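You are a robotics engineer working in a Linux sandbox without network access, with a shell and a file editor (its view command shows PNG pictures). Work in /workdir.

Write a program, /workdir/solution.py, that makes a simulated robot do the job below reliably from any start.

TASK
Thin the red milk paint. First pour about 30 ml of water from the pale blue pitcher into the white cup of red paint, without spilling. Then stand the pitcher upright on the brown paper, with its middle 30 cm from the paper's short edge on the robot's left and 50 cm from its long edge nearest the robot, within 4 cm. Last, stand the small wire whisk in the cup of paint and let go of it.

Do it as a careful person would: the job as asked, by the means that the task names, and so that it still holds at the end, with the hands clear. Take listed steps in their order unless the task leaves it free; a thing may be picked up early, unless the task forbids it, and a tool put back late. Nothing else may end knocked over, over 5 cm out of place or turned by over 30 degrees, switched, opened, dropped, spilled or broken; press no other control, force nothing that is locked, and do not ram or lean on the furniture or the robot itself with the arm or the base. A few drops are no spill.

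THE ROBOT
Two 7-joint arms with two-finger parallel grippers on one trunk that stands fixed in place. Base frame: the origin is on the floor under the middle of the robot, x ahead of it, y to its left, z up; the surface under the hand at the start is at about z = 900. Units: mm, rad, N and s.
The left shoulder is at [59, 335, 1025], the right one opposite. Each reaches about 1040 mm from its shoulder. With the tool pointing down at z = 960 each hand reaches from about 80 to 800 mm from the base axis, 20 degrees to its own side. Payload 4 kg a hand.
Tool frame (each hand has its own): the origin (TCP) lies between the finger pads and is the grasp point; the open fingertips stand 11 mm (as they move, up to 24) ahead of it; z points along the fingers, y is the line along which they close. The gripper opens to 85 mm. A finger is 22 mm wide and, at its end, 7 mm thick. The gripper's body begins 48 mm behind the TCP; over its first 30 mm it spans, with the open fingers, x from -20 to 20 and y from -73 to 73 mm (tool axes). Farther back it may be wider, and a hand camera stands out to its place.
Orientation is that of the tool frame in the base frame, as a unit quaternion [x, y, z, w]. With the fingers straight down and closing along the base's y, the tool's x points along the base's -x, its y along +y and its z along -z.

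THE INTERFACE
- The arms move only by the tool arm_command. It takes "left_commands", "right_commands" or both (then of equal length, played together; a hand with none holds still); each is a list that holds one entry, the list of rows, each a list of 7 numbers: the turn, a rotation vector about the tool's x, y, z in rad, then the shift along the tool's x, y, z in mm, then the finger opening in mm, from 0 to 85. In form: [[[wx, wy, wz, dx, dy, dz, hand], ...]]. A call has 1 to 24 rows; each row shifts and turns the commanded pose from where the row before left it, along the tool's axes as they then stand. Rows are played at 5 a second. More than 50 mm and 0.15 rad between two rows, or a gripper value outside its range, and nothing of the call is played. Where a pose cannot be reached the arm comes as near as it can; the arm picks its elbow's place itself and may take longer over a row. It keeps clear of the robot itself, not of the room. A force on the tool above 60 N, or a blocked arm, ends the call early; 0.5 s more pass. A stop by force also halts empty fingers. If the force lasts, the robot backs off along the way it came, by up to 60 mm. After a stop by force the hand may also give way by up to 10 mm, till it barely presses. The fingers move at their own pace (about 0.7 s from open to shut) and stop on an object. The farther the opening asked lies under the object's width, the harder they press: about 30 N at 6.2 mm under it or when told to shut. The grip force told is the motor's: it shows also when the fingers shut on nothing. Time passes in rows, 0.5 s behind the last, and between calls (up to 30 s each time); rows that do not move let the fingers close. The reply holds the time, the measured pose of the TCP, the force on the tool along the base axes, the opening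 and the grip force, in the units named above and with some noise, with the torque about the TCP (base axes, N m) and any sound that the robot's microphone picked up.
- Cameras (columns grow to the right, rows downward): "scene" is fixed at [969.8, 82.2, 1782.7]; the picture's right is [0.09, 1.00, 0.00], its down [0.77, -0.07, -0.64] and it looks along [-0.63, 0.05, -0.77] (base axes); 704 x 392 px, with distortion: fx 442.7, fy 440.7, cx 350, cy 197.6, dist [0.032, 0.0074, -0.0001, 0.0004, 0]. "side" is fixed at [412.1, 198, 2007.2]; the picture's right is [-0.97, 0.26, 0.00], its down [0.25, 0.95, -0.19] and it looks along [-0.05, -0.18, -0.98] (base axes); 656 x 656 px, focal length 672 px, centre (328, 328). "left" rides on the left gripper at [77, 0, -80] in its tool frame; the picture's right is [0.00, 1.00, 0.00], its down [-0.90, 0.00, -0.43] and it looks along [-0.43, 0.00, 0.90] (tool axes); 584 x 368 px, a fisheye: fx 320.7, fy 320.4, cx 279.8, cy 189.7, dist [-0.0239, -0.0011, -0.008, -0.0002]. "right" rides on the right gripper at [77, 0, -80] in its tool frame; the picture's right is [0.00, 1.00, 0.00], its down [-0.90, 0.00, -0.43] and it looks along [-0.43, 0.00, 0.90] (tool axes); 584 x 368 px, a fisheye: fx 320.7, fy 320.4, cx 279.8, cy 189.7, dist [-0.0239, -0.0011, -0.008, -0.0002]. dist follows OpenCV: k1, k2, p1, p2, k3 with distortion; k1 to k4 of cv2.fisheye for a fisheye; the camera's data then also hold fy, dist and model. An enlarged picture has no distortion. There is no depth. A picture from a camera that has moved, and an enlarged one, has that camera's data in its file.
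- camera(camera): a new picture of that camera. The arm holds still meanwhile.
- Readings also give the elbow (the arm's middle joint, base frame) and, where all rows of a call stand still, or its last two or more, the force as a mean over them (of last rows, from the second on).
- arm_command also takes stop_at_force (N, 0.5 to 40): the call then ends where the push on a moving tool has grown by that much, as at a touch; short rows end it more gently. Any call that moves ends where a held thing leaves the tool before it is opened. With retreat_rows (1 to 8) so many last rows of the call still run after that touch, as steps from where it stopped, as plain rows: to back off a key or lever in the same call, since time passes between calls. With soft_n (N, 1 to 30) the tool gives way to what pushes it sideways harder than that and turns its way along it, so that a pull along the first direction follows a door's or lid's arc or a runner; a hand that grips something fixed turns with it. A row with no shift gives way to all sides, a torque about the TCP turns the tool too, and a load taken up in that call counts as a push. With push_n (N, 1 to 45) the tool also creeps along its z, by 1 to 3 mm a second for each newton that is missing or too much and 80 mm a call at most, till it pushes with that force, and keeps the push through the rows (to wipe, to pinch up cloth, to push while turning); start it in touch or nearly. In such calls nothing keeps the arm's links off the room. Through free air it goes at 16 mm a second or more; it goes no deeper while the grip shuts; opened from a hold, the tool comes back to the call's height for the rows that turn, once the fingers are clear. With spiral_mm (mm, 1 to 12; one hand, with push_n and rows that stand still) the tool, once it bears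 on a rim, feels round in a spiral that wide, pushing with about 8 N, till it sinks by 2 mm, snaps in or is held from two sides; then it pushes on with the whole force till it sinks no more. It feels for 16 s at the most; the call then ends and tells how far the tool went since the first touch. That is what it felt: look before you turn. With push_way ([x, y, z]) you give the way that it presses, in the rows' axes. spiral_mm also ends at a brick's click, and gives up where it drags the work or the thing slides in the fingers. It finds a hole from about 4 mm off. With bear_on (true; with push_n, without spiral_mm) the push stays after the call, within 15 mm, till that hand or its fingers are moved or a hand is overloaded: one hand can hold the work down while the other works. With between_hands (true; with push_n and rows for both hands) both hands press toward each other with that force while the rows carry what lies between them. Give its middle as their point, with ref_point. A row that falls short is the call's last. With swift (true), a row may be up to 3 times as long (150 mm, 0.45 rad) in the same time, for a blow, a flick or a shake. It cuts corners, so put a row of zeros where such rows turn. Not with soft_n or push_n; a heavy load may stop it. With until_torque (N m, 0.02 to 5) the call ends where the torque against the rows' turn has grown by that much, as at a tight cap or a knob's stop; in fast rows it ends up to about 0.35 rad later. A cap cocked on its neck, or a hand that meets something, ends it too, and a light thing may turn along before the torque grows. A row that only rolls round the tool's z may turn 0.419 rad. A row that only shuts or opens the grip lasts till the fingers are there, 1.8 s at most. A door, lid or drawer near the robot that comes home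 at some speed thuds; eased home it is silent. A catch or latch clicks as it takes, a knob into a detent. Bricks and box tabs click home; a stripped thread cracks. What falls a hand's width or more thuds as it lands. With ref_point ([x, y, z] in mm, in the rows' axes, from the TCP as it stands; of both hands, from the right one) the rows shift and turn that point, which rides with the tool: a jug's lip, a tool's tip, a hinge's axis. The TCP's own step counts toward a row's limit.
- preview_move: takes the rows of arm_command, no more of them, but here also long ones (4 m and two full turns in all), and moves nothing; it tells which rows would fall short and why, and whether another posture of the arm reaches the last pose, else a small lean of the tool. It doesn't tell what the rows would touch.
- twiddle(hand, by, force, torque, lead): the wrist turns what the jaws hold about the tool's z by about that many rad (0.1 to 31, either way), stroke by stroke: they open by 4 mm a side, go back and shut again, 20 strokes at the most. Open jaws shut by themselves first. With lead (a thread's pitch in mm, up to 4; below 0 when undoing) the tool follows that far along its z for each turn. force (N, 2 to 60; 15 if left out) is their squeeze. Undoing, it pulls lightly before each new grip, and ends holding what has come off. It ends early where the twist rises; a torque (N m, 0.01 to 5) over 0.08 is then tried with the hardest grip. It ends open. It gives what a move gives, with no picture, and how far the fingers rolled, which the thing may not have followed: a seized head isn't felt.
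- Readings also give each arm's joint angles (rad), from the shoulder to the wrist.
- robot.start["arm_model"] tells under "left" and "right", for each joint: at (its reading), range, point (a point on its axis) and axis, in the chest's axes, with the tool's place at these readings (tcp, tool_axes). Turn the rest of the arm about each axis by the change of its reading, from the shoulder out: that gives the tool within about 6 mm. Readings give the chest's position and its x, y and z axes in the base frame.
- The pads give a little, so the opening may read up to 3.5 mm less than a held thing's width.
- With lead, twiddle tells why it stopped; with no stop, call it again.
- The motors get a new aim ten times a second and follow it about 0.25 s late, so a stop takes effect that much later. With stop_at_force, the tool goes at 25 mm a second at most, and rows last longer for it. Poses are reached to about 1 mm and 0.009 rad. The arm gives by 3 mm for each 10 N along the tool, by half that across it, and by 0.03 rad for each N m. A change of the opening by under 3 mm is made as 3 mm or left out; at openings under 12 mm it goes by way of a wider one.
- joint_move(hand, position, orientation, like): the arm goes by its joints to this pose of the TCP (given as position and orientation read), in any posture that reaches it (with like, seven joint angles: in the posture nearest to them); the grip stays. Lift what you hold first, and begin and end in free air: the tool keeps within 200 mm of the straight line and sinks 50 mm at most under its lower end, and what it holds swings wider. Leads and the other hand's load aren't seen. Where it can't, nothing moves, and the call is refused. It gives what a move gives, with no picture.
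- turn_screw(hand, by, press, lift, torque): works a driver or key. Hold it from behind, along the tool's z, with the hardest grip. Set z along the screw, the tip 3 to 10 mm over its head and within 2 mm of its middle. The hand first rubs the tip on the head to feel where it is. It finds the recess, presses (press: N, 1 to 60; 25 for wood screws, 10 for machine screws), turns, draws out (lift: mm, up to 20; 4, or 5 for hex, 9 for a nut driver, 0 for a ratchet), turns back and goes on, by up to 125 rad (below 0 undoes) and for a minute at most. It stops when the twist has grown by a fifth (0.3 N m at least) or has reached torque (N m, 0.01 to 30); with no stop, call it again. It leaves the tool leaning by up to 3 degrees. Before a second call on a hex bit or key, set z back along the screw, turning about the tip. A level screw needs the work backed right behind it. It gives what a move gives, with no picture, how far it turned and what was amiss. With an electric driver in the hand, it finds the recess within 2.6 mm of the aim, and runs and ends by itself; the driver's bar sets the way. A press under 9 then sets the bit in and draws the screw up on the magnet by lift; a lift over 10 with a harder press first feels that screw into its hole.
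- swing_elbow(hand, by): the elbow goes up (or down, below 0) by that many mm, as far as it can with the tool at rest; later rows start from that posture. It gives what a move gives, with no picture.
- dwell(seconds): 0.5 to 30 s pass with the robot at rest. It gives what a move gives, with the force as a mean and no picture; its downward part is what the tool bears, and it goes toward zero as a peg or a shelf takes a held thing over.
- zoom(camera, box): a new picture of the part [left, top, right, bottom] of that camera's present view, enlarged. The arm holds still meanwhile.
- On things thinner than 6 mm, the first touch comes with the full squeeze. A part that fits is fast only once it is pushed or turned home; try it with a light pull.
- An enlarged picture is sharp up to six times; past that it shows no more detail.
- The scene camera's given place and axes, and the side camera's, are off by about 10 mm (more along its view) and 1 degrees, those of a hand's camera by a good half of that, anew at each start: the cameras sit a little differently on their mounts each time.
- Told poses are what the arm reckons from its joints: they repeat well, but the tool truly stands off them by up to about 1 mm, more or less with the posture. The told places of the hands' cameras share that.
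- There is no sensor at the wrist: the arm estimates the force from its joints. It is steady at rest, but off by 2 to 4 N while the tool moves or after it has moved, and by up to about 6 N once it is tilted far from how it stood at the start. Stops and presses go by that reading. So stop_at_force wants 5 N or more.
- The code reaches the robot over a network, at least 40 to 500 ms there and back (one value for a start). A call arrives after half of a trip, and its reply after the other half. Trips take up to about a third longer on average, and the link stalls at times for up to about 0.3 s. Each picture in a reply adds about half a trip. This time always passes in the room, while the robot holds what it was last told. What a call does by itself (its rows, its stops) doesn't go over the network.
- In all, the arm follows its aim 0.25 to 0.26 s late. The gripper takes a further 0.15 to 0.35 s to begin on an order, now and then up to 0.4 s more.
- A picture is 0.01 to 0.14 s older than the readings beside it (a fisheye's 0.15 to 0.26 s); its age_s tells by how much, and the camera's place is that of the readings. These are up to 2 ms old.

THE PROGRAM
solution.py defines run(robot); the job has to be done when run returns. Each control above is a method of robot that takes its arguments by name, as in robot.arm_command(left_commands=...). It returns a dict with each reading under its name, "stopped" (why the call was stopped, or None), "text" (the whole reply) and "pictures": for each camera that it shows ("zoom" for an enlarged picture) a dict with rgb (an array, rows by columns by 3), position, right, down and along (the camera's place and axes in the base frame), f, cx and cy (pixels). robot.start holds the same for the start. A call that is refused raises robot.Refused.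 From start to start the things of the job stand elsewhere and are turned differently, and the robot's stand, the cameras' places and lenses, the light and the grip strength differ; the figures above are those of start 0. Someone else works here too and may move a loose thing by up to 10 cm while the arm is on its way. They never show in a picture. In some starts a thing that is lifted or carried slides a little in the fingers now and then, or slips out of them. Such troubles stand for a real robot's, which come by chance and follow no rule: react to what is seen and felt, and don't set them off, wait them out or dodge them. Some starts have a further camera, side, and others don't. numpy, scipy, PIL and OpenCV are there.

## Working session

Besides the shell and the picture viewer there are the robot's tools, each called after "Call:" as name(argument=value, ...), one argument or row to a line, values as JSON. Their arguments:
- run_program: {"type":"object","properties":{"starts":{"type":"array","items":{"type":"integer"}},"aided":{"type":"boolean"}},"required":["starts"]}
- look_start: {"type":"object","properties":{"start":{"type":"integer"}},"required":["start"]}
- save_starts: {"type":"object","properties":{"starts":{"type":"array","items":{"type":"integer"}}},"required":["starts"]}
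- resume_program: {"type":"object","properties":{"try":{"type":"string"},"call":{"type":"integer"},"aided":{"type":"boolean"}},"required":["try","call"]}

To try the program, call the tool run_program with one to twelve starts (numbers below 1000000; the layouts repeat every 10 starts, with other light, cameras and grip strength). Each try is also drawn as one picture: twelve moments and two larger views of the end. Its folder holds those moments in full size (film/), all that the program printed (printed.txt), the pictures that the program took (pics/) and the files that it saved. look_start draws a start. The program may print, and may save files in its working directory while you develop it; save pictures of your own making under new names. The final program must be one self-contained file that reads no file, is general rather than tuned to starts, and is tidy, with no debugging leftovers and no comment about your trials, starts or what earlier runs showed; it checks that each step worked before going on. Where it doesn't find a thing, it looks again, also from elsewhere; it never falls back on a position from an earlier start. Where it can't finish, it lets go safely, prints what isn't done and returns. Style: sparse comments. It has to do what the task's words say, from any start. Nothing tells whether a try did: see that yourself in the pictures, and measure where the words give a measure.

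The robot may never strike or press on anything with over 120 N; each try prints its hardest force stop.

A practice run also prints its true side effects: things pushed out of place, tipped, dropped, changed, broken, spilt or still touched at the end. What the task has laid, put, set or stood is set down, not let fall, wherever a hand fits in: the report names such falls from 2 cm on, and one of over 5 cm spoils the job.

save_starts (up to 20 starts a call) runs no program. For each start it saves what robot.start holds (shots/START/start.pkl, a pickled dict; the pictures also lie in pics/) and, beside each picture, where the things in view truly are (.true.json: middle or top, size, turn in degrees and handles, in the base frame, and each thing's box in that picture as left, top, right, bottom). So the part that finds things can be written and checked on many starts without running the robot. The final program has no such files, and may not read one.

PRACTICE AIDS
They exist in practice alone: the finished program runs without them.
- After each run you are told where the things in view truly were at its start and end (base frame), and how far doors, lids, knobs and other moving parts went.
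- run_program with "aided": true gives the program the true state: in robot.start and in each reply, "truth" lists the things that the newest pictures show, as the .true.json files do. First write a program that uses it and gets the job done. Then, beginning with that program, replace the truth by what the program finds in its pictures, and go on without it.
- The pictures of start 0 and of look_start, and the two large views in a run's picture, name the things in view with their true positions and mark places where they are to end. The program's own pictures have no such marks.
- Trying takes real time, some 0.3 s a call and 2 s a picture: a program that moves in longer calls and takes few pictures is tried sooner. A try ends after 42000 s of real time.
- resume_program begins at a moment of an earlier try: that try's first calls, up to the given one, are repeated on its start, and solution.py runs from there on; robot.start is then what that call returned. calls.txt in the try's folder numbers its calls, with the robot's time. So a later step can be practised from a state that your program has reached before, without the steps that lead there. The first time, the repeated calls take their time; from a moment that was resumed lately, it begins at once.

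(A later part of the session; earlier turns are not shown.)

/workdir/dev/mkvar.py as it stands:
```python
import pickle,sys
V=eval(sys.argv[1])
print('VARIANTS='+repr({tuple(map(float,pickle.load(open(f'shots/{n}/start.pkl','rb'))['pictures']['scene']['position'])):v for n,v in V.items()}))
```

```bash
cd /workdir; cat src/e_job.py
```

```text
# ---------------------------------------------------------------- the job

# Where the hand cameras go to see the table: hand, camera place, point looked at, roll in degrees.
STATIONS = [("right", (400, -40, 1300), (380, -170), 110), ("right", (300, -200, 1350), (280, -170), 130),
            ("right", (370, -200, 1360), (420, -160), 180), ("right", (400, -400, 1310), (400, -200), -110),
            ("right", (430, -620, 1250), (450, -380), -110),
            ("left", (420, 450, 1310), (480, 270), 110), ("left", (400, 230, 1360), (520, 230), 180),
            ("left", (400, 70, 1300), (480, 260), -110), ("left", (300, 400, 1350), (450, 400), 180)]
ASIDE = np.array([-90, 150, 0])
PRESS_N = 19.0
ML_PER_MM, ML_PER_DEGREE = 6.9, 12.0


class Gauge:
    """Tells by the paint's edge on the cup's far wall how much has come into the cup."""

    def __init__(self, body, hand, cup, bearing):
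        self.body, self.hand, self.cup = body, hand, cup
        self.facing = bearing + np.pi + rad(np.arange(-45, 46, 9.0))
        wall = place_of(cup) + 48 * heading(self.facing)
        self.box = body.look(hand).box_round(np.r_[wall + 22 * UP, wall + 64 * UP], 15)
        view = body.zoom(hand, self.box)
        rough = np.median(paint_levels(view, cup, self.facing, np.full(len(wall), 22.0), 40))
        self.base = paint_levels(view, cup, self.facing, np.full(len(wall), rough - 5), 10)

    def read(self):
        """Millilitres, and whether the edge is calm enough to trust."""
        rise = paint_levels(self.body.zoom(self.hand, self.box), self.cup, self.facing, self.base - 4, 17) - self.base
        middle = np.median(rise)
        return middle * ML_PER_MM, middle > -0.6 and np.median(np.abs(rise - middle)) < 0.9


class Job:
    def __init__(self, robot):
        self.body = Body(robot)
        self.fixed = Room(180.0)
        self.at, self.stand = {}, None
        self.worker, self.holder = HANDS
        self.held = self.taken = self.grip = self.width = self.hold = self.unloaded = None
        self.poured = 0.0

    # ------------------------------------------------------------ getting about

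    def room(self, hand, *left_out):
        """What this hand has to keep off; without a hand, neither arm is in it."""
        room = self.fixed.beside(self.body.frame, np.full(len(self.body.frame), 48))
        if hand:
            room = room.beside(self.body.balls(other(hand)), BALL_RADII)
        for name in self.at.keys() - {self.held, *left_out}:
            room = room.including(name, self.at[name])
        return room

    def travel(self, hand, ways):
        """Goes by the joints to the entry posture of the best way that can be got to; gives that way, or None."""
        body, arm, room = self.body, self.body.arms[hand], self.room(hand)
        t = np.linspace(0, 1, 10)[:, None, None]
        ways = Ways(ways, cost=ways.cost + 0.04 * norm(ways.entry - body.joints(hand))).best(8)
        for k, goal in enumerate(ways.entry):
            start = body.joints(hand)
            vias = (start + goal) / 2 + arm.rng.normal(size=(80, 7)) * np.linspace(0, 0.7, 80)[:, None]
            vias = np.clip(vias, arm.low + 0.1, arm.high - 0.1)
            balls = arm.balls(np.r_[start + t * (vias - start), vias + t * (goal - vias)].reshape(-1, 7))
            gaps = np.minimum(arm.own_gap(balls), room.gap(balls[:, 3:], BALL_RADII[3:]) - 10).reshape(20, -1)
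            need = np.minimum(30, np.minimum(gaps[0, 0] + 6 * np.arange(20), gaps[-1, 0] + 6 * np.arange(20)[::-1]) - 3)
            clear = np.flatnonzero((gaps >= need[:, None]).all(0))
            if len(clear):
                via = vias[clear[0]]
                if clear[0] == 0 and body.jump(hand, goal) or all(
                        body.jump(hand, q) for q in ((start + via) / 2, via, (via + goal) / 2, goal)):
                    return ways(k)
        return None

    def visit(self, hand, poses):
        arm = self.body.arms[hand]
        q, _ = arm.postures(poses, self.body.joints(hand), max(8, 72 // len(poses)))
        return self.travel(hand, Ways(entry=q, ease=ease_of(arm, q, self.room(hand), 85), cost=np.zeros(len(q)))) is not None

    def rest(self, hand):
        place = [300, 1.25 * self.body.arms[hand].shoulder[1], TABLE + 340]
        return self.visit(hand, pose(place, about("z", rad(np.arange(0, 360, 45.0))) @ about("y", np.pi)))

    def move(self, hand, waypoints, step, **options):
        stopped = self.body.follow(hand, waypoints, step, **options)
        self.check_grip()
        if stopped:
            raise Again(f"the {hand} arm stopped: {stopped}")

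    def withdraw(self, hand, by):
        tool = self.body.tool(hand) @ pose([0, 0, -by])
        self.body.follow(hand, [tool, shifted(tool, 40 * UP)], 12)

    # ------------------------------------------------------------ looking

    def look_from(self, hand, eye, target, rolls):
        poses = camera_poses(np.array(eye, float), np.r_[target[:2], TABLE], rad(rolls))
        return [self.body.look(hand)] if self.visit(hand, poses) else []

    def look_over_table(self, hands, shift=(0, 0, 0)):
        views = []
        for hand in hands:
            self.body.set_fingers(hand, 0)
            for _, eye, target, roll in (station for station in STATIONS if station[0] == hand):
                views += self.look_from(hand, np.add(eye, shift), target, roll + np.array([-12, 0, 12]))
            self.rest(hand)
        return views

    def survey(self):
        views = []
        for shift in ((0, 0, 0), (70, 40, -20), (-50, -50, 30)):
            views += self.look_over_table(HANDS, shift)
            calibrate(views, self.body.mount_error)
            found = {name: find(views) for name, find in FIND.items()}
            self.at, self.stand = {name: T for name, T in found.items() if T is not None}, find_stand(views)
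            if len(self.at) == len(found) and self.stand is not None:
                break
        missing = [name for name in ("pitcher", "cup") if name not in self.at] + ["paper"] * (self.stand is None)
        if missing:
            raise Trouble("did not find the " + ", the ".join(missing))
        self.fixed = Room(height_map(views, self.at))
        if place_of(self.at["pitcher"])[1] < place_of(self.at["cup"])[1]:
            self.holder, self.worker = HANDS

    def search(self, hand, name, near):
        """Looks for a thing round a place, and then over the whole table."""
        shoulder = self.body.arms[hand].shoulder * [1, 1, 0]
        out = (near - shoulder) * [1, 1, 0]
        eyes = shoulder + min(norm(out), 440) * heading(np.arctan2(out[1], out[0]) + np.array([-0.3, 0, 0.3])) + (TABLE + 400) * UP
        self.body.set_fingers(hand, 0)
        views = [view for eye in eyes for view in self.look_from(hand, eye, near, np.arange(0, 360, 30.0))]
        T = FIND[name](views) if views else None
        if T is None:
            T = FIND[name](self.look_over_table([h for h in HANDS if self.hold is None or h != self.holder]))
        if T is None:
            raise Trouble(f"did not find the {name}")
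        self.at[name] = T

    def confirm(self, hand, name):
        """A last look before a touch; small errors are taken up, and a thing that has been moved is sought anew."""
        before = self.at[name]
        T = REFIND[name]([self.body.look(hand)], before)
        if T is None or norm(place_of(T) - place_of(before)) > 12:
            self.withdraw(hand, 40)
            self.body.shift(hand, 50 * UP, 20)
            self.search(hand, name, place_of(before))
            raise Again(f"the {name} was not where it had been seen")
        self.at[name] = T

    # ------------------------------------------------------------ holding the cup

    def rated_holds(self, jug):
        """Ways to hold the cup, rated by the room they leave for pouring from this pitcher and for the whisk."""
        body, cup, arm, holder = self.body, self.at["cup"], self.body.arms[self.worker], self.body.arms[self.holder]
        near = body.joints(self.worker)
        if self.hold is None:
            ways = holds(holder, body.joints(self.holder), cup, self.room(None, "cup", "pitcher").including("pitcher", jug))
        else:
            ways = Ways(q=body.joints(self.holder)[None], bearing=self.hold.bearing[None], ease=np.ones(1), cost=np.zeros(1))
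        room = self.room(None, "pitcher")
        options = pours(arm, grasps(arm, near, "pitcher", jug, room), jug, cup, self.room(None, "pitcher", "cup"))
        options = options.best(200, np.c_[options.index, wrap(options.yaw) * 8, options.postures[:, -1, [2, 4]] > 0])
        ways = leaving_room(ways, holder, arm, "pitcher", options)
        return self.rated_for_whisk(ways).best(8)

    def rated_for_whisk(self, ways):
        if "whisk" not in self.at:
            return ways
        arm, room = self.body.arms[self.worker], self.room(None, "pitcher", "whisk")
        options = dips(arm, grasps(arm, self.body.joints(self.worker), "whisk", self.at["whisk"], room), self.at["whisk"], self.at["cup"], room)
        options = options.best(150, np.c_[options.index, options.handle * 8, options.roll * 2])
        return leaving_room(ways, self.body.arms[self.holder], arm, "whisk", options)

    def hold_cup(self, ways):
        """The light cup is held down by its rim while things go into it."""
        body, hand = self.body, self.holder
        if body.opening(hand) < 80:
            body.set_fingers(hand, 85)
        way = self.travel(hand, ways)
        if way is None:
            raise Again("found no way to the cup")
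        self.move(hand, [way.ready], 25)
        self.confirm(hand, "cup")
        self.move(hand, [shifted(pressing(self.at["cup"], way.bearing, way.pitch), 24 * UP)], 15)
        self.confirm(hand, "cup")
        self.hold = way
        self.move(hand, [shifted(pressing(self.at["cup"], way.bearing, way.pitch), 5 * UP)], 6)
        body.wait(0.5)
        self.unloaded = body.force(hand)[2]
        self.press()

    def press(self):
        for _ in range(16):
            if self.body.force(self.holder)[2] - self.unloaded > PRESS_N - 2:
                return self.body.bear_down(self.holder, PRESS_N + self.unloaded)
            self.body.shift(self.holder, -1.5 * UP, 2)
        self.free_cup()
        self.search(self.holder, "cup", place_of(self.at["cup"]))
        raise Again("did not feel the cup")

    def keep_pressing(self):
        if self.body.force(self.holder)[2] - self.unloaded < PRESS_N - 6:
            self.press()

    def free_cup(self):
        if self.hold is not None:
            bearing, self.hold = self.hold.bearing, None
            self.body.shift(self.holder, 14 * UP, 1)
            tool = self.body.tool(self.holder)
            self.body.follow(self.holder, [shifted(tool, 8 * UP + 45 * heading(bearing)), shifted(tool, 90 * UP + 70 * heading(bearing))], 10)

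    # ------------------------------------------------------------ taking and carrying

    def grasps_of(self, name):
        hand = self.worker
        if self.held == name:
            return Ways(index=np.zeros(1), q=self.body.joints(hand)[None], grip=self.grip[None], ease=np.ones(1), cost=np.zeros(1))
        return grasps(self.body.arms[hand], self.body.joints(hand), name, self.at[name], self.room(hand, name))

    def pose_of(self, name):
        return self.body.tool(self.worker) @ inv(self.grip) if self.held == name else self.at[name]

    def planned(self, name, plan, relay=True):
        """Takes the thing, if it is not yet in the hand, in a way that suits the plan; gives the best way on from there."""
        if self.held != name:
            ways = plan(self.grasps_of(name), self.at[name])
            for _ in range(2):
                if ways.top < 0.4:
                    ways = max(ways, plan(self.grasps_of(name), self.at[name]), key=lambda ways: ways.top)
            aside = self.spare_spot(self.stand + ASIDE)
            if name == "pitcher" and relay and ways.top < -1 and norm(place_of(self.at[name]) - aside) > 60:
                self.put_jug(self.planned(name, self.placing_at(aside), False))
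                raise Again("the pitcher had to be moved first")
            self.take(name, ways.best(20, ways.entry * 3))
        ways = plan(self.grasps_of(name), self.pose_of(name))
        if ways.top < -1:
            self.put_back()
            raise Again(f"found no way on with the {name}")
        return ways.best(1)(0)

    def take(self, name, ways):
        body, hand, sizes = self.body, self.worker, GRIPS[name]
        way = self.travel(hand, ways)
        if way is None:
            raise Again(f"found no way to the {name}")
        body.set_fingers(hand, sizes.open)
        for back in (sizes.back, 50):
            self.move(hand, [self.at[name] @ way.grip @ pose([0, 0, -back])], 20)
            self.confirm(hand, name)
        goal = self.at[name] @ way.grip
        body.follow(hand, [goal], 5, stop_at_force=9)
        if norm(place_of(body.tool(hand)) - place_of(goal)) < 6:
            body.set_fingers(hand, sizes.held + 12)
            body.set_fingers(hand, 0)
            self.held = name
            self.grip = self.taken = inv(self.at[name]) @ body.tool(hand)
            self.width = body.opening(hand)
            self.move(hand, [shifted(body.tool(hand), 22 * UP)], 5)
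        if self.held is None:
            self.lost(name, place_of(self.at[name]))
        if name == "pitcher":
            self.level_jug()

    def check_grip(self):
        if self.held and abs(self.body.opening(self.worker) - GRIPS[self.held].held) > 0.15 * GRIPS[self.held].held + 3:
            self.lost(self.held, place_of(self.pose_of(self.held)))

    def lost(self, name, near):
        """Lets what the hand has missed or lost come to rest, and looks for it."""
        self.held = None
        self.at[name] = pose(np.r_[near[:2], place_of(self.at[name])[2]], axes_of(self.at[name]))
        self.body.wait(1)
        self.body.set_fingers(self.worker, GRIPS[name].open)
        self.withdraw(self.worker, 80)
        self.body.wait(4)
        self.search(self.worker, name, near)
        raise Again(f"the {name} is not in the hand")

    def see_grip(self):
        """Finds how the pitcher hangs in the fingers: most likely as it was taken, else as it was last, or swung."""
        view, tool = self.body.look(self.worker), self.body.tool(self.worker)
        guesses = [(self.taken, 0.4, 0.0)] + [(self.grip @ pose(R=about("y", swing)), 1.0, 0.06 + 0.4 * abs(swing))
                                              for swing in rad([0, -10, 10, -20, 20])]
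        best = 0.68
        for grip, looseness, doubt in guesses:
            shape = [carry(inv(grip), part) for part in JUG]
            T, share = fit_shape([view], "blue", shape, tool, looseness * np.array([5, 2, 6, 0.06, 0.15, 0.06]))
            if share - doubt > best:
                best, self.grip = share - doubt, grip @ inv(T) @ tool

    def mind_grip(self):
        """A pitcher that has slid in the fingers is set down, to be taken anew."""
        slide = inv(self.taken) @ self.grip
        if norm(place_of(slide)) > 10 or norm(rotvec(axes_of(slide))) > rad(11) or self.width - self.body.opening(self.worker) > 2.5:
            self.put_back(soon=True)
            raise Again("the pitcher slid in the fingers")

    def level_jug(self):
        self.see_grip()
        self.mind_grip()
        self.move(self.worker, [shifted(self.at["pitcher"], CARRY_HEIGHT * UP) @ self.grip], 6, turn=0.04)

    def carry_jug(self, route, mindful=False):
        """In stages, with a look at the grip after each."""
        for stage in np.array_split(route, 3):
            self.move(self.worker, stage @ self.grip, 22, turn=0.08, ease=True)
            self.see_grip()
            if mindful:
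                self.mind_grip()

    def set_down(self, T):
        """Lowers what is held till the table takes it, and lets go."""
        body, hand, name = self.body, self.worker, self.held
        self.move(hand, [shifted(T, 8 * UP) @ self.grip], 6, turn=0.04)
        body.follow(hand, [shifted(T, -14 * UP) @ self.grip], 2, stop_at_force=8)
        self.held, self.at[name] = None, T
        body.set_fingers(hand, GRIPS[name].held + 10)
        body.set_fingers(hand, GRIPS[name].open)

    def leave_jug(self, T):
        self.set_down(T)
        self.body.follow(self.worker, [self.body.tool(self.worker) @ pose([0, 0, -70])], 10)
        self.confirm(self.worker, "pitcher")
        self.withdraw(self.worker, 10)

    def put_jug(self, way):
        self.carry_jug(way.path[1:-1])
        self.leave_jug(way.path[-1])

    def placing_at(self, spot):
        return lambda ways, jug: placings(self.body.arms[self.worker], ways, jug, spot, self.room(self.worker, "pitcher"))

    def spare_spot(self, near):
        """A free place on the paper for the pitcher, well within reach."""
        spots = self.stand + np.stack(combinations(np.arange(-300, 81, 20.0), np.arange(-300, 221, 20.0), 0), -1)
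        free = self.room(self.worker, "pitcher").gap(spots[:, None] + 110 * UP, np.zeros(1)) > 108
        reach = norm((spots - self.body.arms[self.worker].shoulder)[:, :2])
        return spots[(norm(spots - near) + 1e3 * ~free + 3 * np.maximum(reach - 570, 0)).argmin()]

    def put_back(self, soon=False):
        if self.held is None:
            return
        T, now = self.at[self.held], self.pose_of(self.held)
        if self.held == "pitcher":
            if norm(place_of(now) - place_of(T)) < 50 and norm(turn_between(now, T)) < 0.5:
                return self.leave_jug(T)
            near, aside = self.spare_spot(place_of(now)), self.spare_spot(self.stand + ASIDE)
            for spot in [near] * soon + [aside, place_of(T), near]:
                ways = self.placing_at(spot)(self.grasps_of("pitcher"), now).best(1)
                if len(ways.ease):
                    return self.put_jug(ways(0))
        self.move(self.worker, [shifted(self.body.tool(self.worker), 70 * UP), shifted(T, 90 * UP) @ self.grip], 15, turn=0.06)
        self.set_down(T)
        self.withdraw(self.worker, 80)

    def turn_jug(self, merit):
        """Stands the pitcher another way round, if that makes for a much better pour."""
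        plan = self.placing_at(self.spare_spot(self.stand + ASIDE))
        ways = plan(self.grasps_of("pitcher"), self.at["pitcher"])
        ends = ways.best(7, wrap(angles_of(ways.path[:, -1])[0]) / rad(60))
        merits = [self.rated_holds(T).top + 0.3 * own for T, own in zip(ends.path[:, -1], ends.merit)]
        if max(merits, default=-9) > merit + 0.35:
            yaw = angles_of(ends.path[np.argmax(merits), -1])[0]

            def turned(ways, jug):
                ways = plan(ways, jug)
                return ways(np.abs(wrap(angles_of(ways.path[:, -1])[0] - yaw)) < rad(10))

            self.put_jug(self.planned("pitcher", turned))
            return True
        return False

    # ------------------------------------------------------------ the three steps

    def pour(self):
        body, arm = self.body, self.body.arms[self.worker]
        if self.held is None:
            ways = self.rated_holds(self.at["pitcher"])
            if ways.top < -0.05 and self.turn_jug(ways.top):
                ways = self.rated_holds(self.at["pitcher"])
            if self.hold is None:
                if body.tool(self.worker)[2, 3] < TABLE + 300:
                    self.rest(self.worker)
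                self.hold_cup(ways)
        way = self.planned("pitcher", lambda ways, jug: pours(arm, ways, jug, self.at["cup"], self.room(self.worker, "pitcher", "cup")))
        self.carry_jug(way.path[1:1 - len(TILTS)], mindful=True)
        self.keep_pressing()
        self.meter(way.yaw)

    def tip(self, yaw, start, end, speed):
        path = pouring(self.at["cup"], yaw, np.linspace(start, end, 5)) @ self.grip
        self.move(self.worker, path[1:], 15, turn=speed, start=path[0])
        return end

    def meter(self, yaw):
        """Tilts in small steps till the paint rises, then by what is still missing."""
        tilt, onset, before = FIRST_TILT, None, self.poured
        self.move(self.worker, [pouring(self.at["cup"], yaw, tilt) @ self.grip], 5, turn=0.02)
        gauge = Gauge(self.body, self.holder, self.at["cup"], self.hold.bearing)
        try:
            while self.poured < POUR_ML - 4:
                step = 0.8 if onset is None else np.clip((POUR_ML - self.poured) / ML_PER_DEGREE, 0.4, 1.4)
                if tilt > MOST_TILT + rad(12):
                    raise Trouble("the pitcher gives no more water")
                tilt = self.tip(yaw, tilt, tilt + rad(step), 0.03)
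                if onset is not None:
                    self.body.wait(1.5)
                added, calm = gauge.read()
                if onset is None and (added > 2 or not calm):
                    self.body.wait(2)
                    added, calm = gauge.read()
                    onset = tilt if added > 3 or not calm else None
                if onset is not None:
                    self.poured = before + added if calm else max(self.poured, before + 12) + step * ML_PER_DEGREE
        finally:
            if self.held:
                tilt = self.tip(yaw, tilt, max(tilt - rad(13), FIRST_TILT), 0.06)
                self.body.wait(2)
                self.tip(yaw, tilt, FIRST_TILT, 0.04)

    def stand_jug(self):
        inward = unit((self.body.arms[self.worker].shoulder - self.stand) * [1, 1, 0])

        def plan(ways, jug):
            first = self.placing_at(self.stand + 8 * inward)(ways, jug)
            return first if first.top > 0.1 else self.placing_at(self.stand + 20 * inward)(ways, jug)

        self.put_jug(self.planned("pitcher", plan))
        if norm(carry(self.at["pitcher"], JUG_MIDDLE[None])[0] - self.stand) > 28:
            raise Again("the pitcher stands off its place")

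    def stand_whisk(self):
        body, hand, arm = self.body, self.worker, self.body.arms[self.worker]
        if "whisk" not in self.at:
            self.search(hand, "whisk", place_of(self.at["cup"]))

        def plan(ways, whisk):
            ways = dips(arm, ways, whisk, self.at["cup"], self.room(hand, "whisk"))
            return ways(handle_clears(ways.handle, self.hold.bearing))

        if self.held is None and (self.hold is None or plan(self.grasps_of("whisk"), self.at["whisk"]).top < -1):
            self.free_cup()
            self.rest(hand)
            self.hold_cup(self.rated_for_whisk(holds(body.arms[self.holder], body.joints(self.holder), self.at["cup"], self.room(None, "cup"))))
        way = self.planned("whisk", plan)
        self.move(hand, way.path[:-1] @ self.grip, 22)
        self.keep_pressing()
        self.move(hand, way.path[-1:] @ self.grip, 6)
        self.held = None
        del self.at["whisk"]
        body.set_fingers(hand, 25)
        self.withdraw(hand, 70)
        body.wait(2)
        _, share = fit_shape([body.look(hand)], "red", WHISK_HANDLE, way.path[-1], [8, 12, 8, 0, 0.15, 0.15])
        if share < 0.3:
            self.search(hand, "whisk", place_of(self.at["cup"]))
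            raise Again("the whisk did not stay in the cup")

    def clear_off(self):
        self.put_back()
        self.rest(self.worker)
        self.free_cup()
        self.rest(self.holder)


def attempt(step, tries=8):
    for left in range(tries - 1, -1, -1):
        try:
            return step()
        except Again as why:
            if not left:
                raise
            print(f"Trying again: {why}.")


def run(robot):
    job = Job(robot)
    steps = {"find the things": job.survey, "pour the water": job.pour,
             "stand the pitcher on its place": job.stand_jug, "stand the whisk in the cup": job.stand_whisk}
    try:
        for name, step in list(steps.items()):
            attempt(step)
            del steps[name]
    except Exception as why:
        print(f"Stopped: {why}. Not done: {'; '.join(steps)}.")
    try:
        attempt(job.clear_off, 2)
    except Exception as why:
        print(f"Could not clear the hands: {why}.")
    if not steps:
        print(f"Done, with about {job.poured:.0f} ml poured.")
```

```bash
cd /workdir; cat src/d_plan.py; cat dev/rec.py
```

```text
# ---------------------------------------------------------------- planning

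BALLS = {
    "pitcher": np.array([[0, 0, 66, 65], [0, 0, 110, 50], [48, 0, 131, 15], [65, 0, 142, 7]]
                        + [[*p, 26] for p in np.r_[ring(33, 26)[::6], ring(42, 48)[::6]]]
                        + [[*p, 10] for p in ring(46, 136)[::5]] + [[*p, 11] for p in JUG_HANDLE]),
    "cup": np.array([[*p, 24] for p in np.r_[ring(38, 55)[::4], ring(28, 22)[::8]]]),
    "whisk": np.array([[-38, 0, 0, 7], [-12, 0, 0, 7], [14, 0, 0, 7], [40, 0, 0, 7], [72, 0, 0, 12], [104, 0, 0, 17.0]])}
Grip = collections.namedtuple("Grip", "open held back")
GRIPS = {"pitcher": Grip(85, 60, 80), "whisk": Grip(25, 10, 110)}
CARRY_HEIGHT = 18.0
JUG_CENTRE = np.array([0, 0, 55.0])
FIRST_TILT, MOST_TILT = rad(38), rad(78)
TILTS = np.linspace(FIRST_TILT, MOST_TILT, 5)


def angles_of(T):
    """Heading and downward tilt of a pose's x."""
    return np.arctan2(-T[..., 0, 1], T[..., 1, 1]), np.arctan2(-T[..., 2, 0], T[..., 2, 2])


def jug_grip(side, lean):
    """The tool in the pitcher's frame: one finger in the neck, the other behind the handle."""
    down = np.array([[0, side, 0], [side, 0, 0], [0, 0, -1.0]]).T
    return pose([-76.5, 0, 117], about("y", rad(15)) @ down @ about("y", lean))


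def whisk_grip(side, lean):
    return pose([-27, 0, 17], about("y", -lean) @ np.diag([side, -side, -1.0]))


def pouring(cup, yaw, tilt):
    """The pitcher's pose at a tilt, with its lip toward the cup's middle and its belly clear of the rim."""
    yaw, tilt = np.broadcast_arrays(yaw, tilt)
    back = np.interp(np.degrees(tilt), [30, 45, 60], [42, 19, 13])
    high = np.interp(np.degrees(tilt), [30, 45, 60, 75], [165, 133, 108, 102])
    R = about("z", yaw) @ about("y", tilt)
    return pose(place_of(cup) - heading(yaw) * back[..., None] + high[..., None] * UP - R @ JUG_LIP, R)


def pressing(cup, bearing, pitch):
    """The tool that comes from this bearing and lays its open fingers on the cup's rim."""
    R = about("z", bearing + np.pi) @ about("y", pitch) @ np.array([[0, 0, 1], [0, -1, 0], [1, 0, 0.0]]).T
    return pose(place_of(cup) + CUP_RIM * UP + 24 * heading(bearing) + R @ [11, 0, -2], R)


def whisk_in_cup(cup, bearing, roll, above=0.0):
    """The whisk with its wires on the cup's bottom and its handle on the rim, or on its way there."""
    R = about("z", bearing + np.pi) @ about("y", rad(41)) @ about("x", roll)
    return pose(place_of(cup) + (24 + above) * UP - max(24 - above / 3, 0) * heading(bearing) - R @ WHISK_HEAD, R)


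class Room:
    """Distances to whatever stands on the table, from a map of heights and from balls."""
    CELL = 10.0
    LOW = np.array([60.0, -700.0, TABLE])
    SHAPE = (92, 150, 30)

    def __init__(self, heights):
        self.balls, self.radii = np.array([[0, 0, -9e3]]), np.zeros(1)
        solid = np.arange(self.SHAPE[2]) * self.CELL <= np.broadcast_to(heights, self.SHAPE[:2])[..., None]
        self.field = ndimage.distance_transform_edt(~solid).astype(np.float32) * self.CELL

    @classmethod
    def floor(cls):
        return cls.LOW + np.stack(np.meshgrid(*map(np.arange, cls.SHAPE[:2]), 0, indexing="ij"), -1)[:, :, 0] * cls.CELL

    def beside(self, balls, radii):
        room = copy.copy(self)
        room.balls, room.radii = np.r_[self.balls, balls], np.r_[self.radii, radii]
        return room

    def including(self, name, T):
        return self.beside(carry(T, BALLS[name][:, :3]), BALLS[name][:, 3])

    def gap(self, points, radii):
        at = (points - self.LOW) / self.CELL
        inside = np.clip(at, 0, np.array(self.SHAPE) - 1)
        distance = ndimage.map_coordinates(self.field, np.moveaxis(inside, -1, 0), order=1)
        standing = (np.hypot(distance, norm(at - inside) * self.CELL) - radii).min(-1)
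        return np.minimum(standing, gap_between(points, radii, self.balls, self.radii))

    def gap_of(self, name, T):
        return self.gap(carry(T, BALLS[name][:, :3]), BALLS[name][:, 3])


class Ways(dict):
    """Ways to do a step, as arrays with one entry for each way. Ease below 0 is unfit, 1 is ample."""
    __getattr__ = dict.__getitem__

    def __call__(self, index):
        return Ways({key: value[index] for key, value in self.items()})

    @property
    def merit(self):
        return np.sqrt(np.maximum(self.ease, 0)) - self.cost

    @property
    def top(self):
        return self.merit[self.ease > 0].max(initial=-2)

    def best(self, count, kind=None):
        """The best that are fit; only one of each kind, if kinds are given."""
        order = np.argsort(-self.merit)
        order = order[self.ease[order] > 0]
        if kind is not None:
            order = order[np.sort(np.unique(np.round(kind[order]), axis=0, return_index=True)[1])]
        return self(order[:count])

    def times(self, options):
        """Each of these ways with each of the options."""
        i, j = combinations(np.arange(len(self.ease)), np.arange(len(options.ease)))
        a, b = self(i), options(j)
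        return Ways({**a, **b}, ease=np.minimum(a.ease, b.ease), cost=a.cost + b.cost)


def combinations(*lists):
    return [grid.ravel() for grid in np.meshgrid(*lists, indexing="ij")]


def ease_of(arm, q, room, opening, fingers=True):
    """How well a posture keeps off joint limits, full stretch and obstacles."""
    balls = arm.balls(q, opening)
    keep = np.ones(len(BALL_RADII), bool)
    keep[:3], keep[FINGERS] = False, fingers
    return np.min([(arm.slack(q) - 0.08) / 0.25, (np.abs(q[:, 3]) - 0.2) / 0.4, (arm.own_gap(balls) - 25) / 50,
                   (room.gap(balls[:, keep], BALL_RADII[keep]) - 8) / 30, np.ones(len(q))], 0)


def track(arm, q, ease, paths, room, opening, fingers=True):
    """Follows tool paths (ways x steps) as the arm would; gives the postures and each way's least ease."""
    postures, q, ease = np.zeros(paths.shape[:2] + (7,)), q.copy(), ease.copy()
    for step in range(paths.shape[1]):
        live = np.flatnonzero(ease > 0)
        if len(live):
            new, reached = arm.solve(paths[live, step], q[live], 4)
            reached &= np.abs(new - q[live]).max(1) < 0.9
            ease[live] = np.minimum(ease[live], np.where(reached, ease_of(arm, new, room, opening, fingers), -1))
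            q[live] = new
        postures[:, step] = q
    return postures, ease


def approaches(arm, near, work, ready, cost, room, opening):
    """Ways to the work poses: by the joints to an entry posture, then straight to ready and on to the work."""
    q, i = arm.postures(work, near, max(10, 600 // len(work)))
    entry = shifted(ready, 50 * UP + 30 * unit((arm.shoulder - place_of(ready)) * [1, 1, 0]))
    paths = np.concatenate([work[None], blend(work, ready, 3), blend(ready, entry, 1)]).swapaxes(0, 1)[i]
    postures, ease = track(arm, q, np.ones(len(q)), paths, room, opening, False)
    return Ways(index=i, q=q, entry=postures[:, -1], approach=postures, ready=ready[i], ease=ease, cost=cost[i])


def grasps(arm, near, name, T, room):
    if name == "pitcher":
        side, lean = combinations([1, -1], rad([0, -13, 13, -19, 19]))
        grips, cost = np.array(list(map(jug_grip, side, lean))), (lean / rad(22)) ** 4
    else:
        side, lean = combinations([1, -1], rad([0, 20]))
        grips, cost = np.array(list(map(whisk_grip, side, lean))), 1.2 * lean ** 2
    ways = approaches(arm, near, T @ grips, T @ grips @ pose([0, 0, -GRIPS[name].back]), cost, room, GRIPS[name].open)
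    ways["grip"] = grips[ways.index]
    return ways.best(110, np.c_[ways.index, ways.q[:, [0, 2, 4]] * 3])


def holds(arm, near, cup, room):
    bearing, pitch = combinations(rad(np.arange(0, 360, 10.0)), rad([8, 16]))
    work = pressing(cup, bearing, pitch)
    ways = approaches(arm, near, work, shifted(work, 70 * UP + 50 * heading(bearing)), pitch, room, 85)
    ways.update(bearing=bearing[ways.index], pitch=pitch[ways.index])
    return ways.best(90, np.c_[ways.index, ways.q[:, 4] > 0, ways.q[:, 2] > 0])


def jug_routes(start, ends, swing, bow, room, steps=14):
    """Pitcher paths that turn by swing and bow sideways; between their ends they are upright and as low as can be."""
    t = np.arange(steps + 1) / steps
    (yaw, first), (_, last) = angles_of(start), angles_of(ends)
    leaving, arriving = ramp(t, 0.55, 0.2), ramp(t, 0.45, 0.8)
    R = about("z", yaw + np.outer(swing, np.minimum(t / 0.9, 1))) @ about("y", first * leaving + np.outer(last, arriving))
    a, b = carry(start, JUG_CENTRE[None]), carry(ends, JUG_CENTRE[None])
    places = a + (b - a) * t[:, None] + np.cross(UP, unit(b - a)) * np.outer(bow, np.sin(np.pi * t))[..., None]
    low = TABLE + CARRY_HEIGHT + JUG_CENTRE[2]
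    places[..., 2] = low + np.maximum(a[..., 2] - low, 0) * leaving + np.maximum(b[..., 2] - low, 0) * arriving
    paths = pose(places - R @ JUG_CENTRE, R)
    lifts = np.array([0, 15, 30, 45, 60.0])
    clear = [room.gap_of("pitcher", shifted(paths, lift * UP)) > 12 for lift in lifts[:-1]]
    lift = lifts[np.argmax(clear + [np.ones_like(clear[0])], 0)]
    lift[:, [0, -1]] *= np.c_[first + 0 * last, last] < rad(20)
    lift[:, 1:-1] = ndimage.maximum_filter1d(lift, 3, axis=1)[:, 1:-1]
    paths = shifted(paths, lift[..., None] * UP)
    return Ways(path=paths, swing=swing, ease=np.minimum(room.gap_of("pitcher", paths[:, 1:-1]).min(1) / 10, 1),
                cost=lift.mean(1) / 200 + np.abs(bow) / 2000 + np.abs(swing) / 40)


SWINGS, BOWS = combinations(rad(np.arange(-300, 301, 12.0)), [0, -90, 90, -180, 180])


def carried(arm, ways, routes, room, name, back):
    """Each grasp with each route that the arm can follow and then draw back from; in batches, to spare memory."""
    found = []
    for batch in np.array_split(np.arange(len(ways.ease)), len(ways.ease) // 5 + 1):
        both = ways(batch).times(routes)
        tools = both.path @ both.grip[:, None]
        tools = np.concatenate([tools, tools[:, -1:] @ pose([0, 0, -back])], 1)
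        postures, ease = track(arm, both.q, both.ease, tools, room, GRIPS[name].held)
        found.append(Ways(both, postures=postures, ease=ease)(ease > 0))
    return Ways({key: np.concatenate([part[key] for part in found]) for key in found[0]})


def pours(arm, ways, jug, cup, room):
    yaw = angles_of(jug)[0] + SWINGS
    tipping = pouring(cup, yaw[:, None], TILTS)
    routes = jug_routes(jug, tipping[:, 0], SWINGS, BOWS, room.including("cup", cup))
    routes.update(yaw=yaw, path=np.concatenate([routes.path, tipping[:, 1:]], 1),
                  ease=np.minimum(routes.ease, room.gap_of("pitcher", tipping).min(1) / 10))
    return carried(arm, ways, routes.best(200), room.including("cup", cup), "pitcher", 0)


def placings(arm, ways, jug, spot, room):
    turned = about("z", angles_of(jug)[0] + SWINGS)
    ends = pose(spot - turned @ JUG_MIDDLE, turned)
    routes = jug_routes(jug, ends, SWINGS, BOWS, room)
    routes["path"] = np.concatenate([routes.path, ends[:, None]], 1)
    return carried(arm, ways, routes.best(200), room, "pitcher", 65)


def dips(arm, ways, whisk, cup, room):
    bearing, roll = combinations(rad(np.arange(0, 360, 15.0)), rad([0, -25, 25, -50, 50]))
    lifted, over, inside = shifted(whisk, 130 * UP), whisk_in_cup(cup, bearing, roll, 120), whisk_in_cup(cup, bearing, roll)
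    paths = np.concatenate([[lifted + 0 * over], blend(lifted, over, 8), [whisk_in_cup(cup, bearing, roll, 60), inside]]).swapaxes(0, 1)
    ease = np.minimum(room.gap_of("whisk", paths[:, :-1]).min(1) / 12, 1)
    routes = Ways(handle=bearing, roll=roll, path=paths, ease=ease, cost=0.15 * roll ** 2)
    return carried(arm, ways.best(24, np.c_[ways.index, ways.q[:, [0, 2, 4]] * 1.5]), routes, room, "whisk", 60)


def handle_clears(handle, bearing):
    return np.abs(wrap(handle - bearing)) > rad(112)


def leaving_room(ways, holder, worker, name, options):
    """Adds to each hold's cost what it takes from the other arm's best way with that thing."""
    balls = holder.balls(ways.q)[:, 3:]
    postures = np.concatenate([options.approach[:, ::2], options.postures], 1)
    path = options.path[:, :-1] if name == "whisk" else options.path
    links = worker.balls(postures.reshape(-1, 7), GRIPS[name].held)[:, 5:].reshape(len(postures), postures.shape[1] * 20, 3)
    thing = carry(path, BALLS[name][:, :3]).reshape(len(path), path.shape[1] * len(BALLS[name]), 3)
    swept = np.concatenate([links, thing], 1)
    radii = np.r_[np.tile(BALL_RADII[5:] + 8, postures.shape[1]), np.tile(BALLS[name][:, 3], path.shape[1])]
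    merits = np.zeros(len(balls))
    for k, own in enumerate(balls):
        ease = np.minimum(options.ease, gap_between(swept, radii, own, BALL_RADII[3:]) / 22)
        if name == "whisk":
            ease[~handle_clears(options.handle, ways.bearing[k])] = -1
        merits[k] = Ways(options, ease=ease).top
    return Ways(ways, cost=ways.cost + (1 - merits) * (1 if name == "pitcher" else 0.4))

import pickle,sys,time,traceback
np.set_printoptions(linewidth=200,suppress=True,precision=2)
FL=[0,0]; LOG=[]; TRUTH={}; JOB=[]; VIEWS=[]
def tjug():
    t=TRUTH.get('pale blue pitcher'); return t and (np.array(t['centre'],float),t['yaw'],t['tilt'])
def say(*a): print('%5.1f'%JOB[0].body.now['time'],*a)
_call=Body.call
def call(self,name,**a):
    try: r=_call(self,name,**a)
    except self.robot.Refused as e: say('REFUSED',name,str(e)[:120]); raise
    for t in r.get('truth',[]) or []: TRUTH[t['name']]=t
    if r.get('stopped'): say('STOP',name,str(r['stopped'])[:80])
    j=JOB[0]
    if j.hold is not None and j.unloaded is not None:
        f=self.force(j.holder)[2]-j.unloaded; z=self.tool(j.holder)[2,3]
        if abs(f-FL[0])>3 or abs(z-FL[1])>.7: say('Fz %.1f z %.1f'%(f,z),name,list(a)[-1]); FL[:]=f,z
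    if 'sound' in r.get('text','') or 'heard' in r.get('text',''): say('SOUND',[l for l in r['text'].splitlines() if 'sound' in l or 'heard' in l])
    return r
Body.call=call
_view=Body.view
def view(self,camera,p):
    v=_view(self,camera,p); j=JOB[0]; f=sys._getframe(2); tag=f.f_code.co_name if f.f_code.co_name[0]!='<' else f.f_back.f_code.co_name
    LOG.append(dict(tag=tag,time=self.now['time'],camera=camera,pic={**p,'rgb':cv2.imencode('.png',np.ascontiguousarray(p['rgb']))[1]},err=self.mount_error[camera],tools={h:self.tool(h) for h in HANDS},opening={h:self.opening(h) for h in HANDS},q={h:self.joints(h) for h in HANDS},truth=dict(TRUTH),at=dict(j.at),held=j.held,grip=j.grip,bearing=None if j.hold is None else j.hold.bearing))
    return v
Body.view=view
_fit=fit_shape; SH=[0]
SS=[]
def fit_shape(*a,**k):
    T,s=_fit(*a,**k); SH[0]=s; SS.append(s); return T,s
def errs(name,T):
    if name=='pitcher' and tjug():
        c,y,t=tjug(); yaw,tilt=angles_of(T); return 'err %s yaw %.1f tilt %.1f/%d'%(np.round((carry(T,np.array([[-19.6,0,78.]]))[0]-c)@about('z',yaw),1),np.degrees(wrap(yaw-rad(y))),np.degrees(np.arccos(min(T[2,2],1))),t)
    t=TRUTH.get({'cup':'paint cup','whisk':'mini whisk'}.get(name))
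    if t: return 'err %s tilt %s'%(np.round(carry(T,np.array([[36.5 if name=='whisk' else 0,0,0]]))[0,:2]-t['centre'][:2],1),t['tilt'])
    return ''
def wrapm(cls,name,after=None,before=None):
    f=getattr(cls,name)
    def g(self,*a,**k):
        if before: before(self,*a)
        r=f(self,*a,**k)
        if after: after(self,r,*a)
        return r
    setattr(cls,name,g)
D=lambda a:np.round(np.degrees(wrap(np.array(a)))).astype(int)
wrapm(Job,'__init__',lambda s,r,*a:JOB.append(s))
wrapm(Job,'survey',lambda s,r:say('survey',len(LOG),*[n+' '+errs(n,T) for n,T in s.at.items()],s.stand.round()))
wrapm(Job,'confirm',lambda s,r,h,n:say('confirm',n,errs(n,s.at[n]),'share %.2f'%SH[0] if n!='cup' else ''))
wrapm(Job,'search',lambda s,r,h,n,x:say('search',n,errs(n,s.at[n])),lambda s,h,n,x:say('searching',n,'share %.2f'%SH[0]))
wrapm(Job,'see_grip',lambda s,r,*h:say('grip',errs('pitcher',s.pose_of('pitcher')),'sh',(np.array(SS[-6:])*100).astype(int),'turn',np.degrees(rotvec(axes_of(s.grip@inv(s.taken)))).round(1),'mm %.1f'%norm(place_of(inv(s.taken)@s.grip)),'open',s.body.opening(s.worker),'z %.0f'%(place_of(s.pose_of('pitcher'))[2]-TABLE)))
G0=[None]
def _lv(s): G0[0]=s.grip
wrapm(Job,'level_jug',None,_lv)
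wrapm(Job,'rated_holds',lambda s,r,J:say('holds',D(angles_of(J)[0]),D(r.bearing[:1]),r.merit[:1]))
wrapm(Job,'press',lambda s,r:say('press',D(s.hold.bearing),D(s.hold.pitch),s.body.force(s.holder),s.unloaded))
wrapm(Job,'travel',lambda s,r,h,w:say('travel',h,None if r is None else {k:(D(r[k]).tolist() if k in('yaw','handle','roll','bearing') else round(float(r[k]),2)) for k in('index','yaw','handle','roll','bearing','ease','cost') if k in r}) if r is None or 'index' in r else None)
WAY=[None]
def _pl(s,r,n,*p):
    WAY[0]=r; say('way',n,{k:(D(r[k]).tolist() if k in('yaw','handle','roll') else round(float(r[k]),2)) for k in('yaw','swing','handle','roll','ease','cost') if k in r},'open',s.body.opening(s.worker))
wrapm(Job,'planned',_pl)
wrapm(Job,'carry_jug',lambda s,r,route:say('carried dq',(s.body.joints(s.worker)-WAY[0].postures[len(route)]) if WAY[0] is not None else ''))
wrapm(Job,'set_down',lambda s,r,T:say('set down dz %.1f'%(place_of(s.body.tool(s.worker)@inv(s.grip))[2]-place_of(T)[2])))
wrapm(Job,'stand_whisk',lambda s,r:say('whisk share %.2f'%SH[0],TRUTH.get('mini whisk'),TRUTH.get('paint cup')))
def _rd(s,r):
    j=JOB[0]; c=TRUTH.get('paint cup',{}); say('gauge tilt %.1f'%np.degrees(angles_of(j.pose_of('pitcher'))[1]),'ml %.1f'%r[0],r[1],'Fz %.0f'%(j.body.force(j.holder)[2]-j.unloaded),j.body.opening(j.worker),c.get('centre'),c.get('tilt'),'real %.0f'%(time.time()-T0))
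wrapm(Gauge,'read',_rd)
wrapm(Gauge,'__init__',lambda s,r,*a:say('base',s.base.round(1)))
if DRY:
    def meter(self,yaw):
        self.move(self.worker,[pouring(self.at['cup'],yaw,FIRST_TILT)@self.grip],5,turn=.02); g=Gauge(self.body,self.holder,self.at['cup'],self.hold.bearing)
        self.tip(yaw,FIRST_TILT,rad(45),.03); g.read(); self.tip(yaw,rad(45),FIRST_TILT,.03); self.poured=30
    Job.meter=meter
_att=attempt
def attempt(*a):
    try: return _att(*a)
    except Exception as e:
        if not isinstance(e,Trouble): traceback.print_exc(file=sys.stdout)
        raise
_run=run
def run(robot):
    global T0
    T0=time.time(); out=sys.stdout; sys.stdout=open('out.txt','w',buffering=1)
    for t in robot.start.get('truth',[]) or []: TRUTH[t['name']]=t
    try: _run(robot)
    except Exception: traceback.print_exc(file=sys.stdout)
    finally:
        say('end real %.1f min'%((time.time()-T0)/60)); sys.stdout=out; pickle.dump(LOG,open('log.pkl','wb'))
```

```bash
cd /workdir; cat dev/x0.py; echo ------; cat dev/x2.py; echo -----; cat dev/xb.sh; cat dev/show.sh; ls runs | tail -60 | tr '\n' ' '
```

```text
import pickle,sys,time,traceback,base64,zlib,os
np.set_printoptions(linewidth=200,suppress=True,precision=2)
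D=lambda a:np.round(np.degrees(wrap(np.array(a)))).astype(int)
TRUTH={}; LOG=[]; JOB=[]; LAST=[0,0]
_call=Body.call
def call(self,name,**a):
    r=_call(self,name,**a)
    for t in r.get('truth',[]) or []: TRUTH[t['name']]=t
    if r.get('stopped'): print('STOP',name,str(r['stopped'])[:80])
    if TRUTH['paint cup']['tilt']>5: raise SystemExit
    return r
Body.call=call
def say(*a):
    t=JOB[0].body.now['time']; r=time.time(); print('%5.1f [%.0f/%.1f]'%(t,r-LAST[1],t-LAST[0]),*a); LAST[:]=t,r
Job.confirm=lambda s,h,n:None
def profile(view,cup,facing,lo,hi):
    h=np.arange(lo,hi,.05); d=heading(facing[:,None]+rad(np.linspace(-4,4,15)))
    p=place_of(cup)+d[:,:,None]*(43+.11*h)[:,None]+h[:,None]*UP
    rgb=view.sample(view.rgb,view.project(p)).mean(1)+4; return h,np.log(rgb[...,1]/rgb[...,0])
class Fine:
    def __init__(s,j):
        s.j=j; s.g=Gauge(j.body,j.holder,j.at['cup'],j.hold.bearing); s.z0=None; s.read()
    def read(s):
        g=s.g; v=s.j.body.zoom(g.hand,g.box); LOG.append((s.j.body.now['time'],'gauge',cv2.imencode('.png',v.rgb.astype(np.uint8))[1])); z=[]
        for f,b in zip(g.facing,g.base):
            h,p=profile(v,g.cup,np.array([f]),b-4,b+4); d=ndimage.gaussian_filter1d(p[0],8,order=1,mode='nearest'); w=np.maximum(d-.5*d.max(),0); z.append(w@h/w.sum())
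        z=np.array(z)
        if s.z0 is None: s.z0=z
        d=(z-s.z0)*6.9; return '%.1f~%.1f'%(np.median(d),np.median(np.abs(d-np.median(d))))
def stain(j,tag):
    p=j.body.call('camera',camera='scene')['pictures']['scene']; LOG.append((j.body.now['time'],tag,cv2.imencode('.png',np.ascontiguousarray(p['rgb']))[1]))
def setup(robot):
    for t in robot.start['truth']: TRUTH[t['name']]=t
    j=Job(robot); JOB.append(j); LAST[1]=time.time()
    if 'side' in robot.start['pictures']: j.body.call('camera',camera='side')
    j.fixed=Room(np.frombuffer(zlib.decompress(base64.b64decode(HMAP)),np.uint8).reshape(92,150)*1.0)
    j.at={k:np.array(v) for k,v in AT.items()}; j.at['cup']=pose(np.r_[TRUTH['paint cup']['centre'][:2],TABLE]); w=TRUTH['mini whisk']
    j.at['whisk']=pose(np.r_[w['centre'][:2],908.2]-36.5*heading(rad(w['yaw'])),about('z',rad(w['yaw']))@about('y',-rad(4.5)))
    j.at['pitcher']=jug_true(); j.stand=np.array(STAND)
    return j
def jug_true():
    t=TRUTH['pale blue pitcher']; y=rad(t['yaw']); return pose(np.r_[t['centre'][:2],TABLE]+19.6*heading(y),about('z',y))
def one_hold(j,bearing,pitch):
    arm=j.body.arms[j.holder]; b=rad(np.array([bearing],float)); p=rad(np.array([pitch],float)); work=pressing(j.at['cup'],b,p)
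    w=approaches(arm,j.body.joints(j.holder),work,shifted(work,70*UP+50*heading(b)),p,j.room(None,'cup'),85); w.update(bearing=b[w.index],pitch=p[w.index]); return w.best(20)
def run(robot):
    T0=time.time(); out=sys.stdout; sys.stdout=open('out.txt','w',buffering=1)
    try:
        V=dict(DEFAULT); V.update(VARIANTS[tuple(robot.start['pictures']['scene']['position'])]); print(VARIANTS[tuple(robot.start['pictures']['scene']['position'])]); experiment(setup(robot),V)
    except BaseException: traceback.print_exc(file=sys.stdout)
    finally:
        print('end real %.1f min'%((time.time()-T0)/60),os.getcwd()); sys.stdout=out; pickle.dump(LOG,open('log.pkl','wb'))
------
DEFAULT=dict(touches=7,dip=6,gentle=True,letgo=True,release=None,soon=False,film=False)
def state(j):
    f=j.body.force(j.holder); c=TRUTH['paint cup']; return 'Fz%.0f z=%.1f cup %d,%d/%d'%(f[2]-j.unloaded,j.body.tool(j.holder)[2,3],*c['centre'][:2],c['yaw'])
def experiment(j,V):
    b=j.body
    j.hold_cup(one_hold(j,-120,8)); say('pressed')
    def plan(ways,whisk):
        ways=dips(b.arms['left'],ways,whisk,j.at['cup'],j.room('left','whisk')); return ways(handle_clears(ways.handle,j.hold.bearing))
    way=j.planned('whisk',plan); say('whisk',D(way.handle),D(way.roll),b.opening('left'))
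    j.move('left',way.path[:-1]@j.grip,22); fine=Fine(j); say('ready',state(j))
    at=lambda above: whisk_in_cup(j.at['cup'],way.handle,way.roll,above)@j.grip
    def shot(tag):
        v=View(b.robot.start['pictures']['scene'],'scene',np.zeros(6),np.eye(4),0,[]); box=v.box_round(place_of(j.at['cup'])[None]+25*UP,50)
        p=b.call('zoom',camera='scene',box=[int(x) for x in box])['pictures']['zoom']; LOG.append((b.now['time'],tag,cv2.imencode('.png',np.ascontiguousarray(p['rgb']))[1]))
    R=[]
    for k in range(V['touches']):
        if V['film'] and k==0: shot('before')
        j.move('left',[at(31)],10)
        if V['film'] and k==0:
            for _ in range(4): shot('in')
        j.move('left',[at(60)],10); b.wait(5); R.append(fine.read())
    say('touches',*R)
    if not V['dip']: return
    end=at(0)
    if V['gentle']:
        Rw=about('z',way.handle+np.pi)@about('y',rad(37.5))@about('x',way.roll); end=pose(place_of(j.at['cup'])+20.5*UP-26*heading(way.handle)-Rw@WHISK_HEAD,Rw)@j.grip
    j.move('left',[at(12),end],V['dip'],turn=.03); say('dip',b.force('left'),TRUTH['mini whisk']['centre'])
    if not V['letgo']:
        for _ in range(4): b.wait(2); say('held',fine.read())
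        return
    j.held=None; b.set_fingers('left',22); a=fine.read(); say('open',a,TRUTH['mini whisk']['centre'])
    if not V['soon']:
        j.withdraw('left',70); say('away',fine.read(),TRUTH['mini whisk']['centre'])
        for _ in range(3): b.wait(3); say('waited',fine.read())
    if V['release']:
        b.shift(j.holder,14*UP,V['release']); say('lifted',state(j))
        if V['soon']: j.withdraw('left',70)
        b.wait(5); say('end',state(j))
-----
#!/bin/sh
# xb.sh layout experiment.py variants
cd /workdir; cat src/[a-e]*.py dev/x0.py $2 > solution.py
python - "$1" >> solution.py <<'P'
import pickle,sys,zlib,base64,numpy as np
at,stand,H=pickle.load(open('/workdir/dev/rooms2.pkl','rb'))[100+int(sys.argv[1])]
print('AT=',{k:v.tolist() for k,v in at.items()}); print('STAND=',stand.tolist()); print('HMAP=',base64.b64encode(zlib.compress(H.astype(np.uint8).tobytes())))
P
python dev/mkvar.py "$3" >> solution.py; python -m py_compile solution.py
#!/bin/sh
cd /workdir; for D in runs/$1*; do echo == $D; cat $D/out.txt $D/printed.txt 2>/dev/null | grep -E "${2:-.}" | sed "s/  */ /g; s/\[ /[/g; s/ \]/]/g; s/'//g" | cut -c1-${3:-170}; done
026_start44 026_start54 026_start74 026_start84 026_start94 027_start14 027_start24 027_start34 027_start4 027_start44 027_start74 027_start84 028_start0 028_start2 028_start8 029_start100 029_start101 029_start102 029_start103 029_start104 029_start105 029_start106 029_start107 029_start108 029_start109 029_start54 030_start110 030_start111 030_start112 030_start113 030_start114 030_start115 030_start116 030_start117 030_start118 030_start119 032_start102 032_start112 032_start12 032_start2 032_start22 032_start32 032_start42 032_start52 032_start62 032_start72 032_start82 032_start92 033_start102 033_start112 033_start12 033_start2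 033_start22 033_start32 033_start42 033_start52 033_start62 033_start72 033_start82 033_start92 
```

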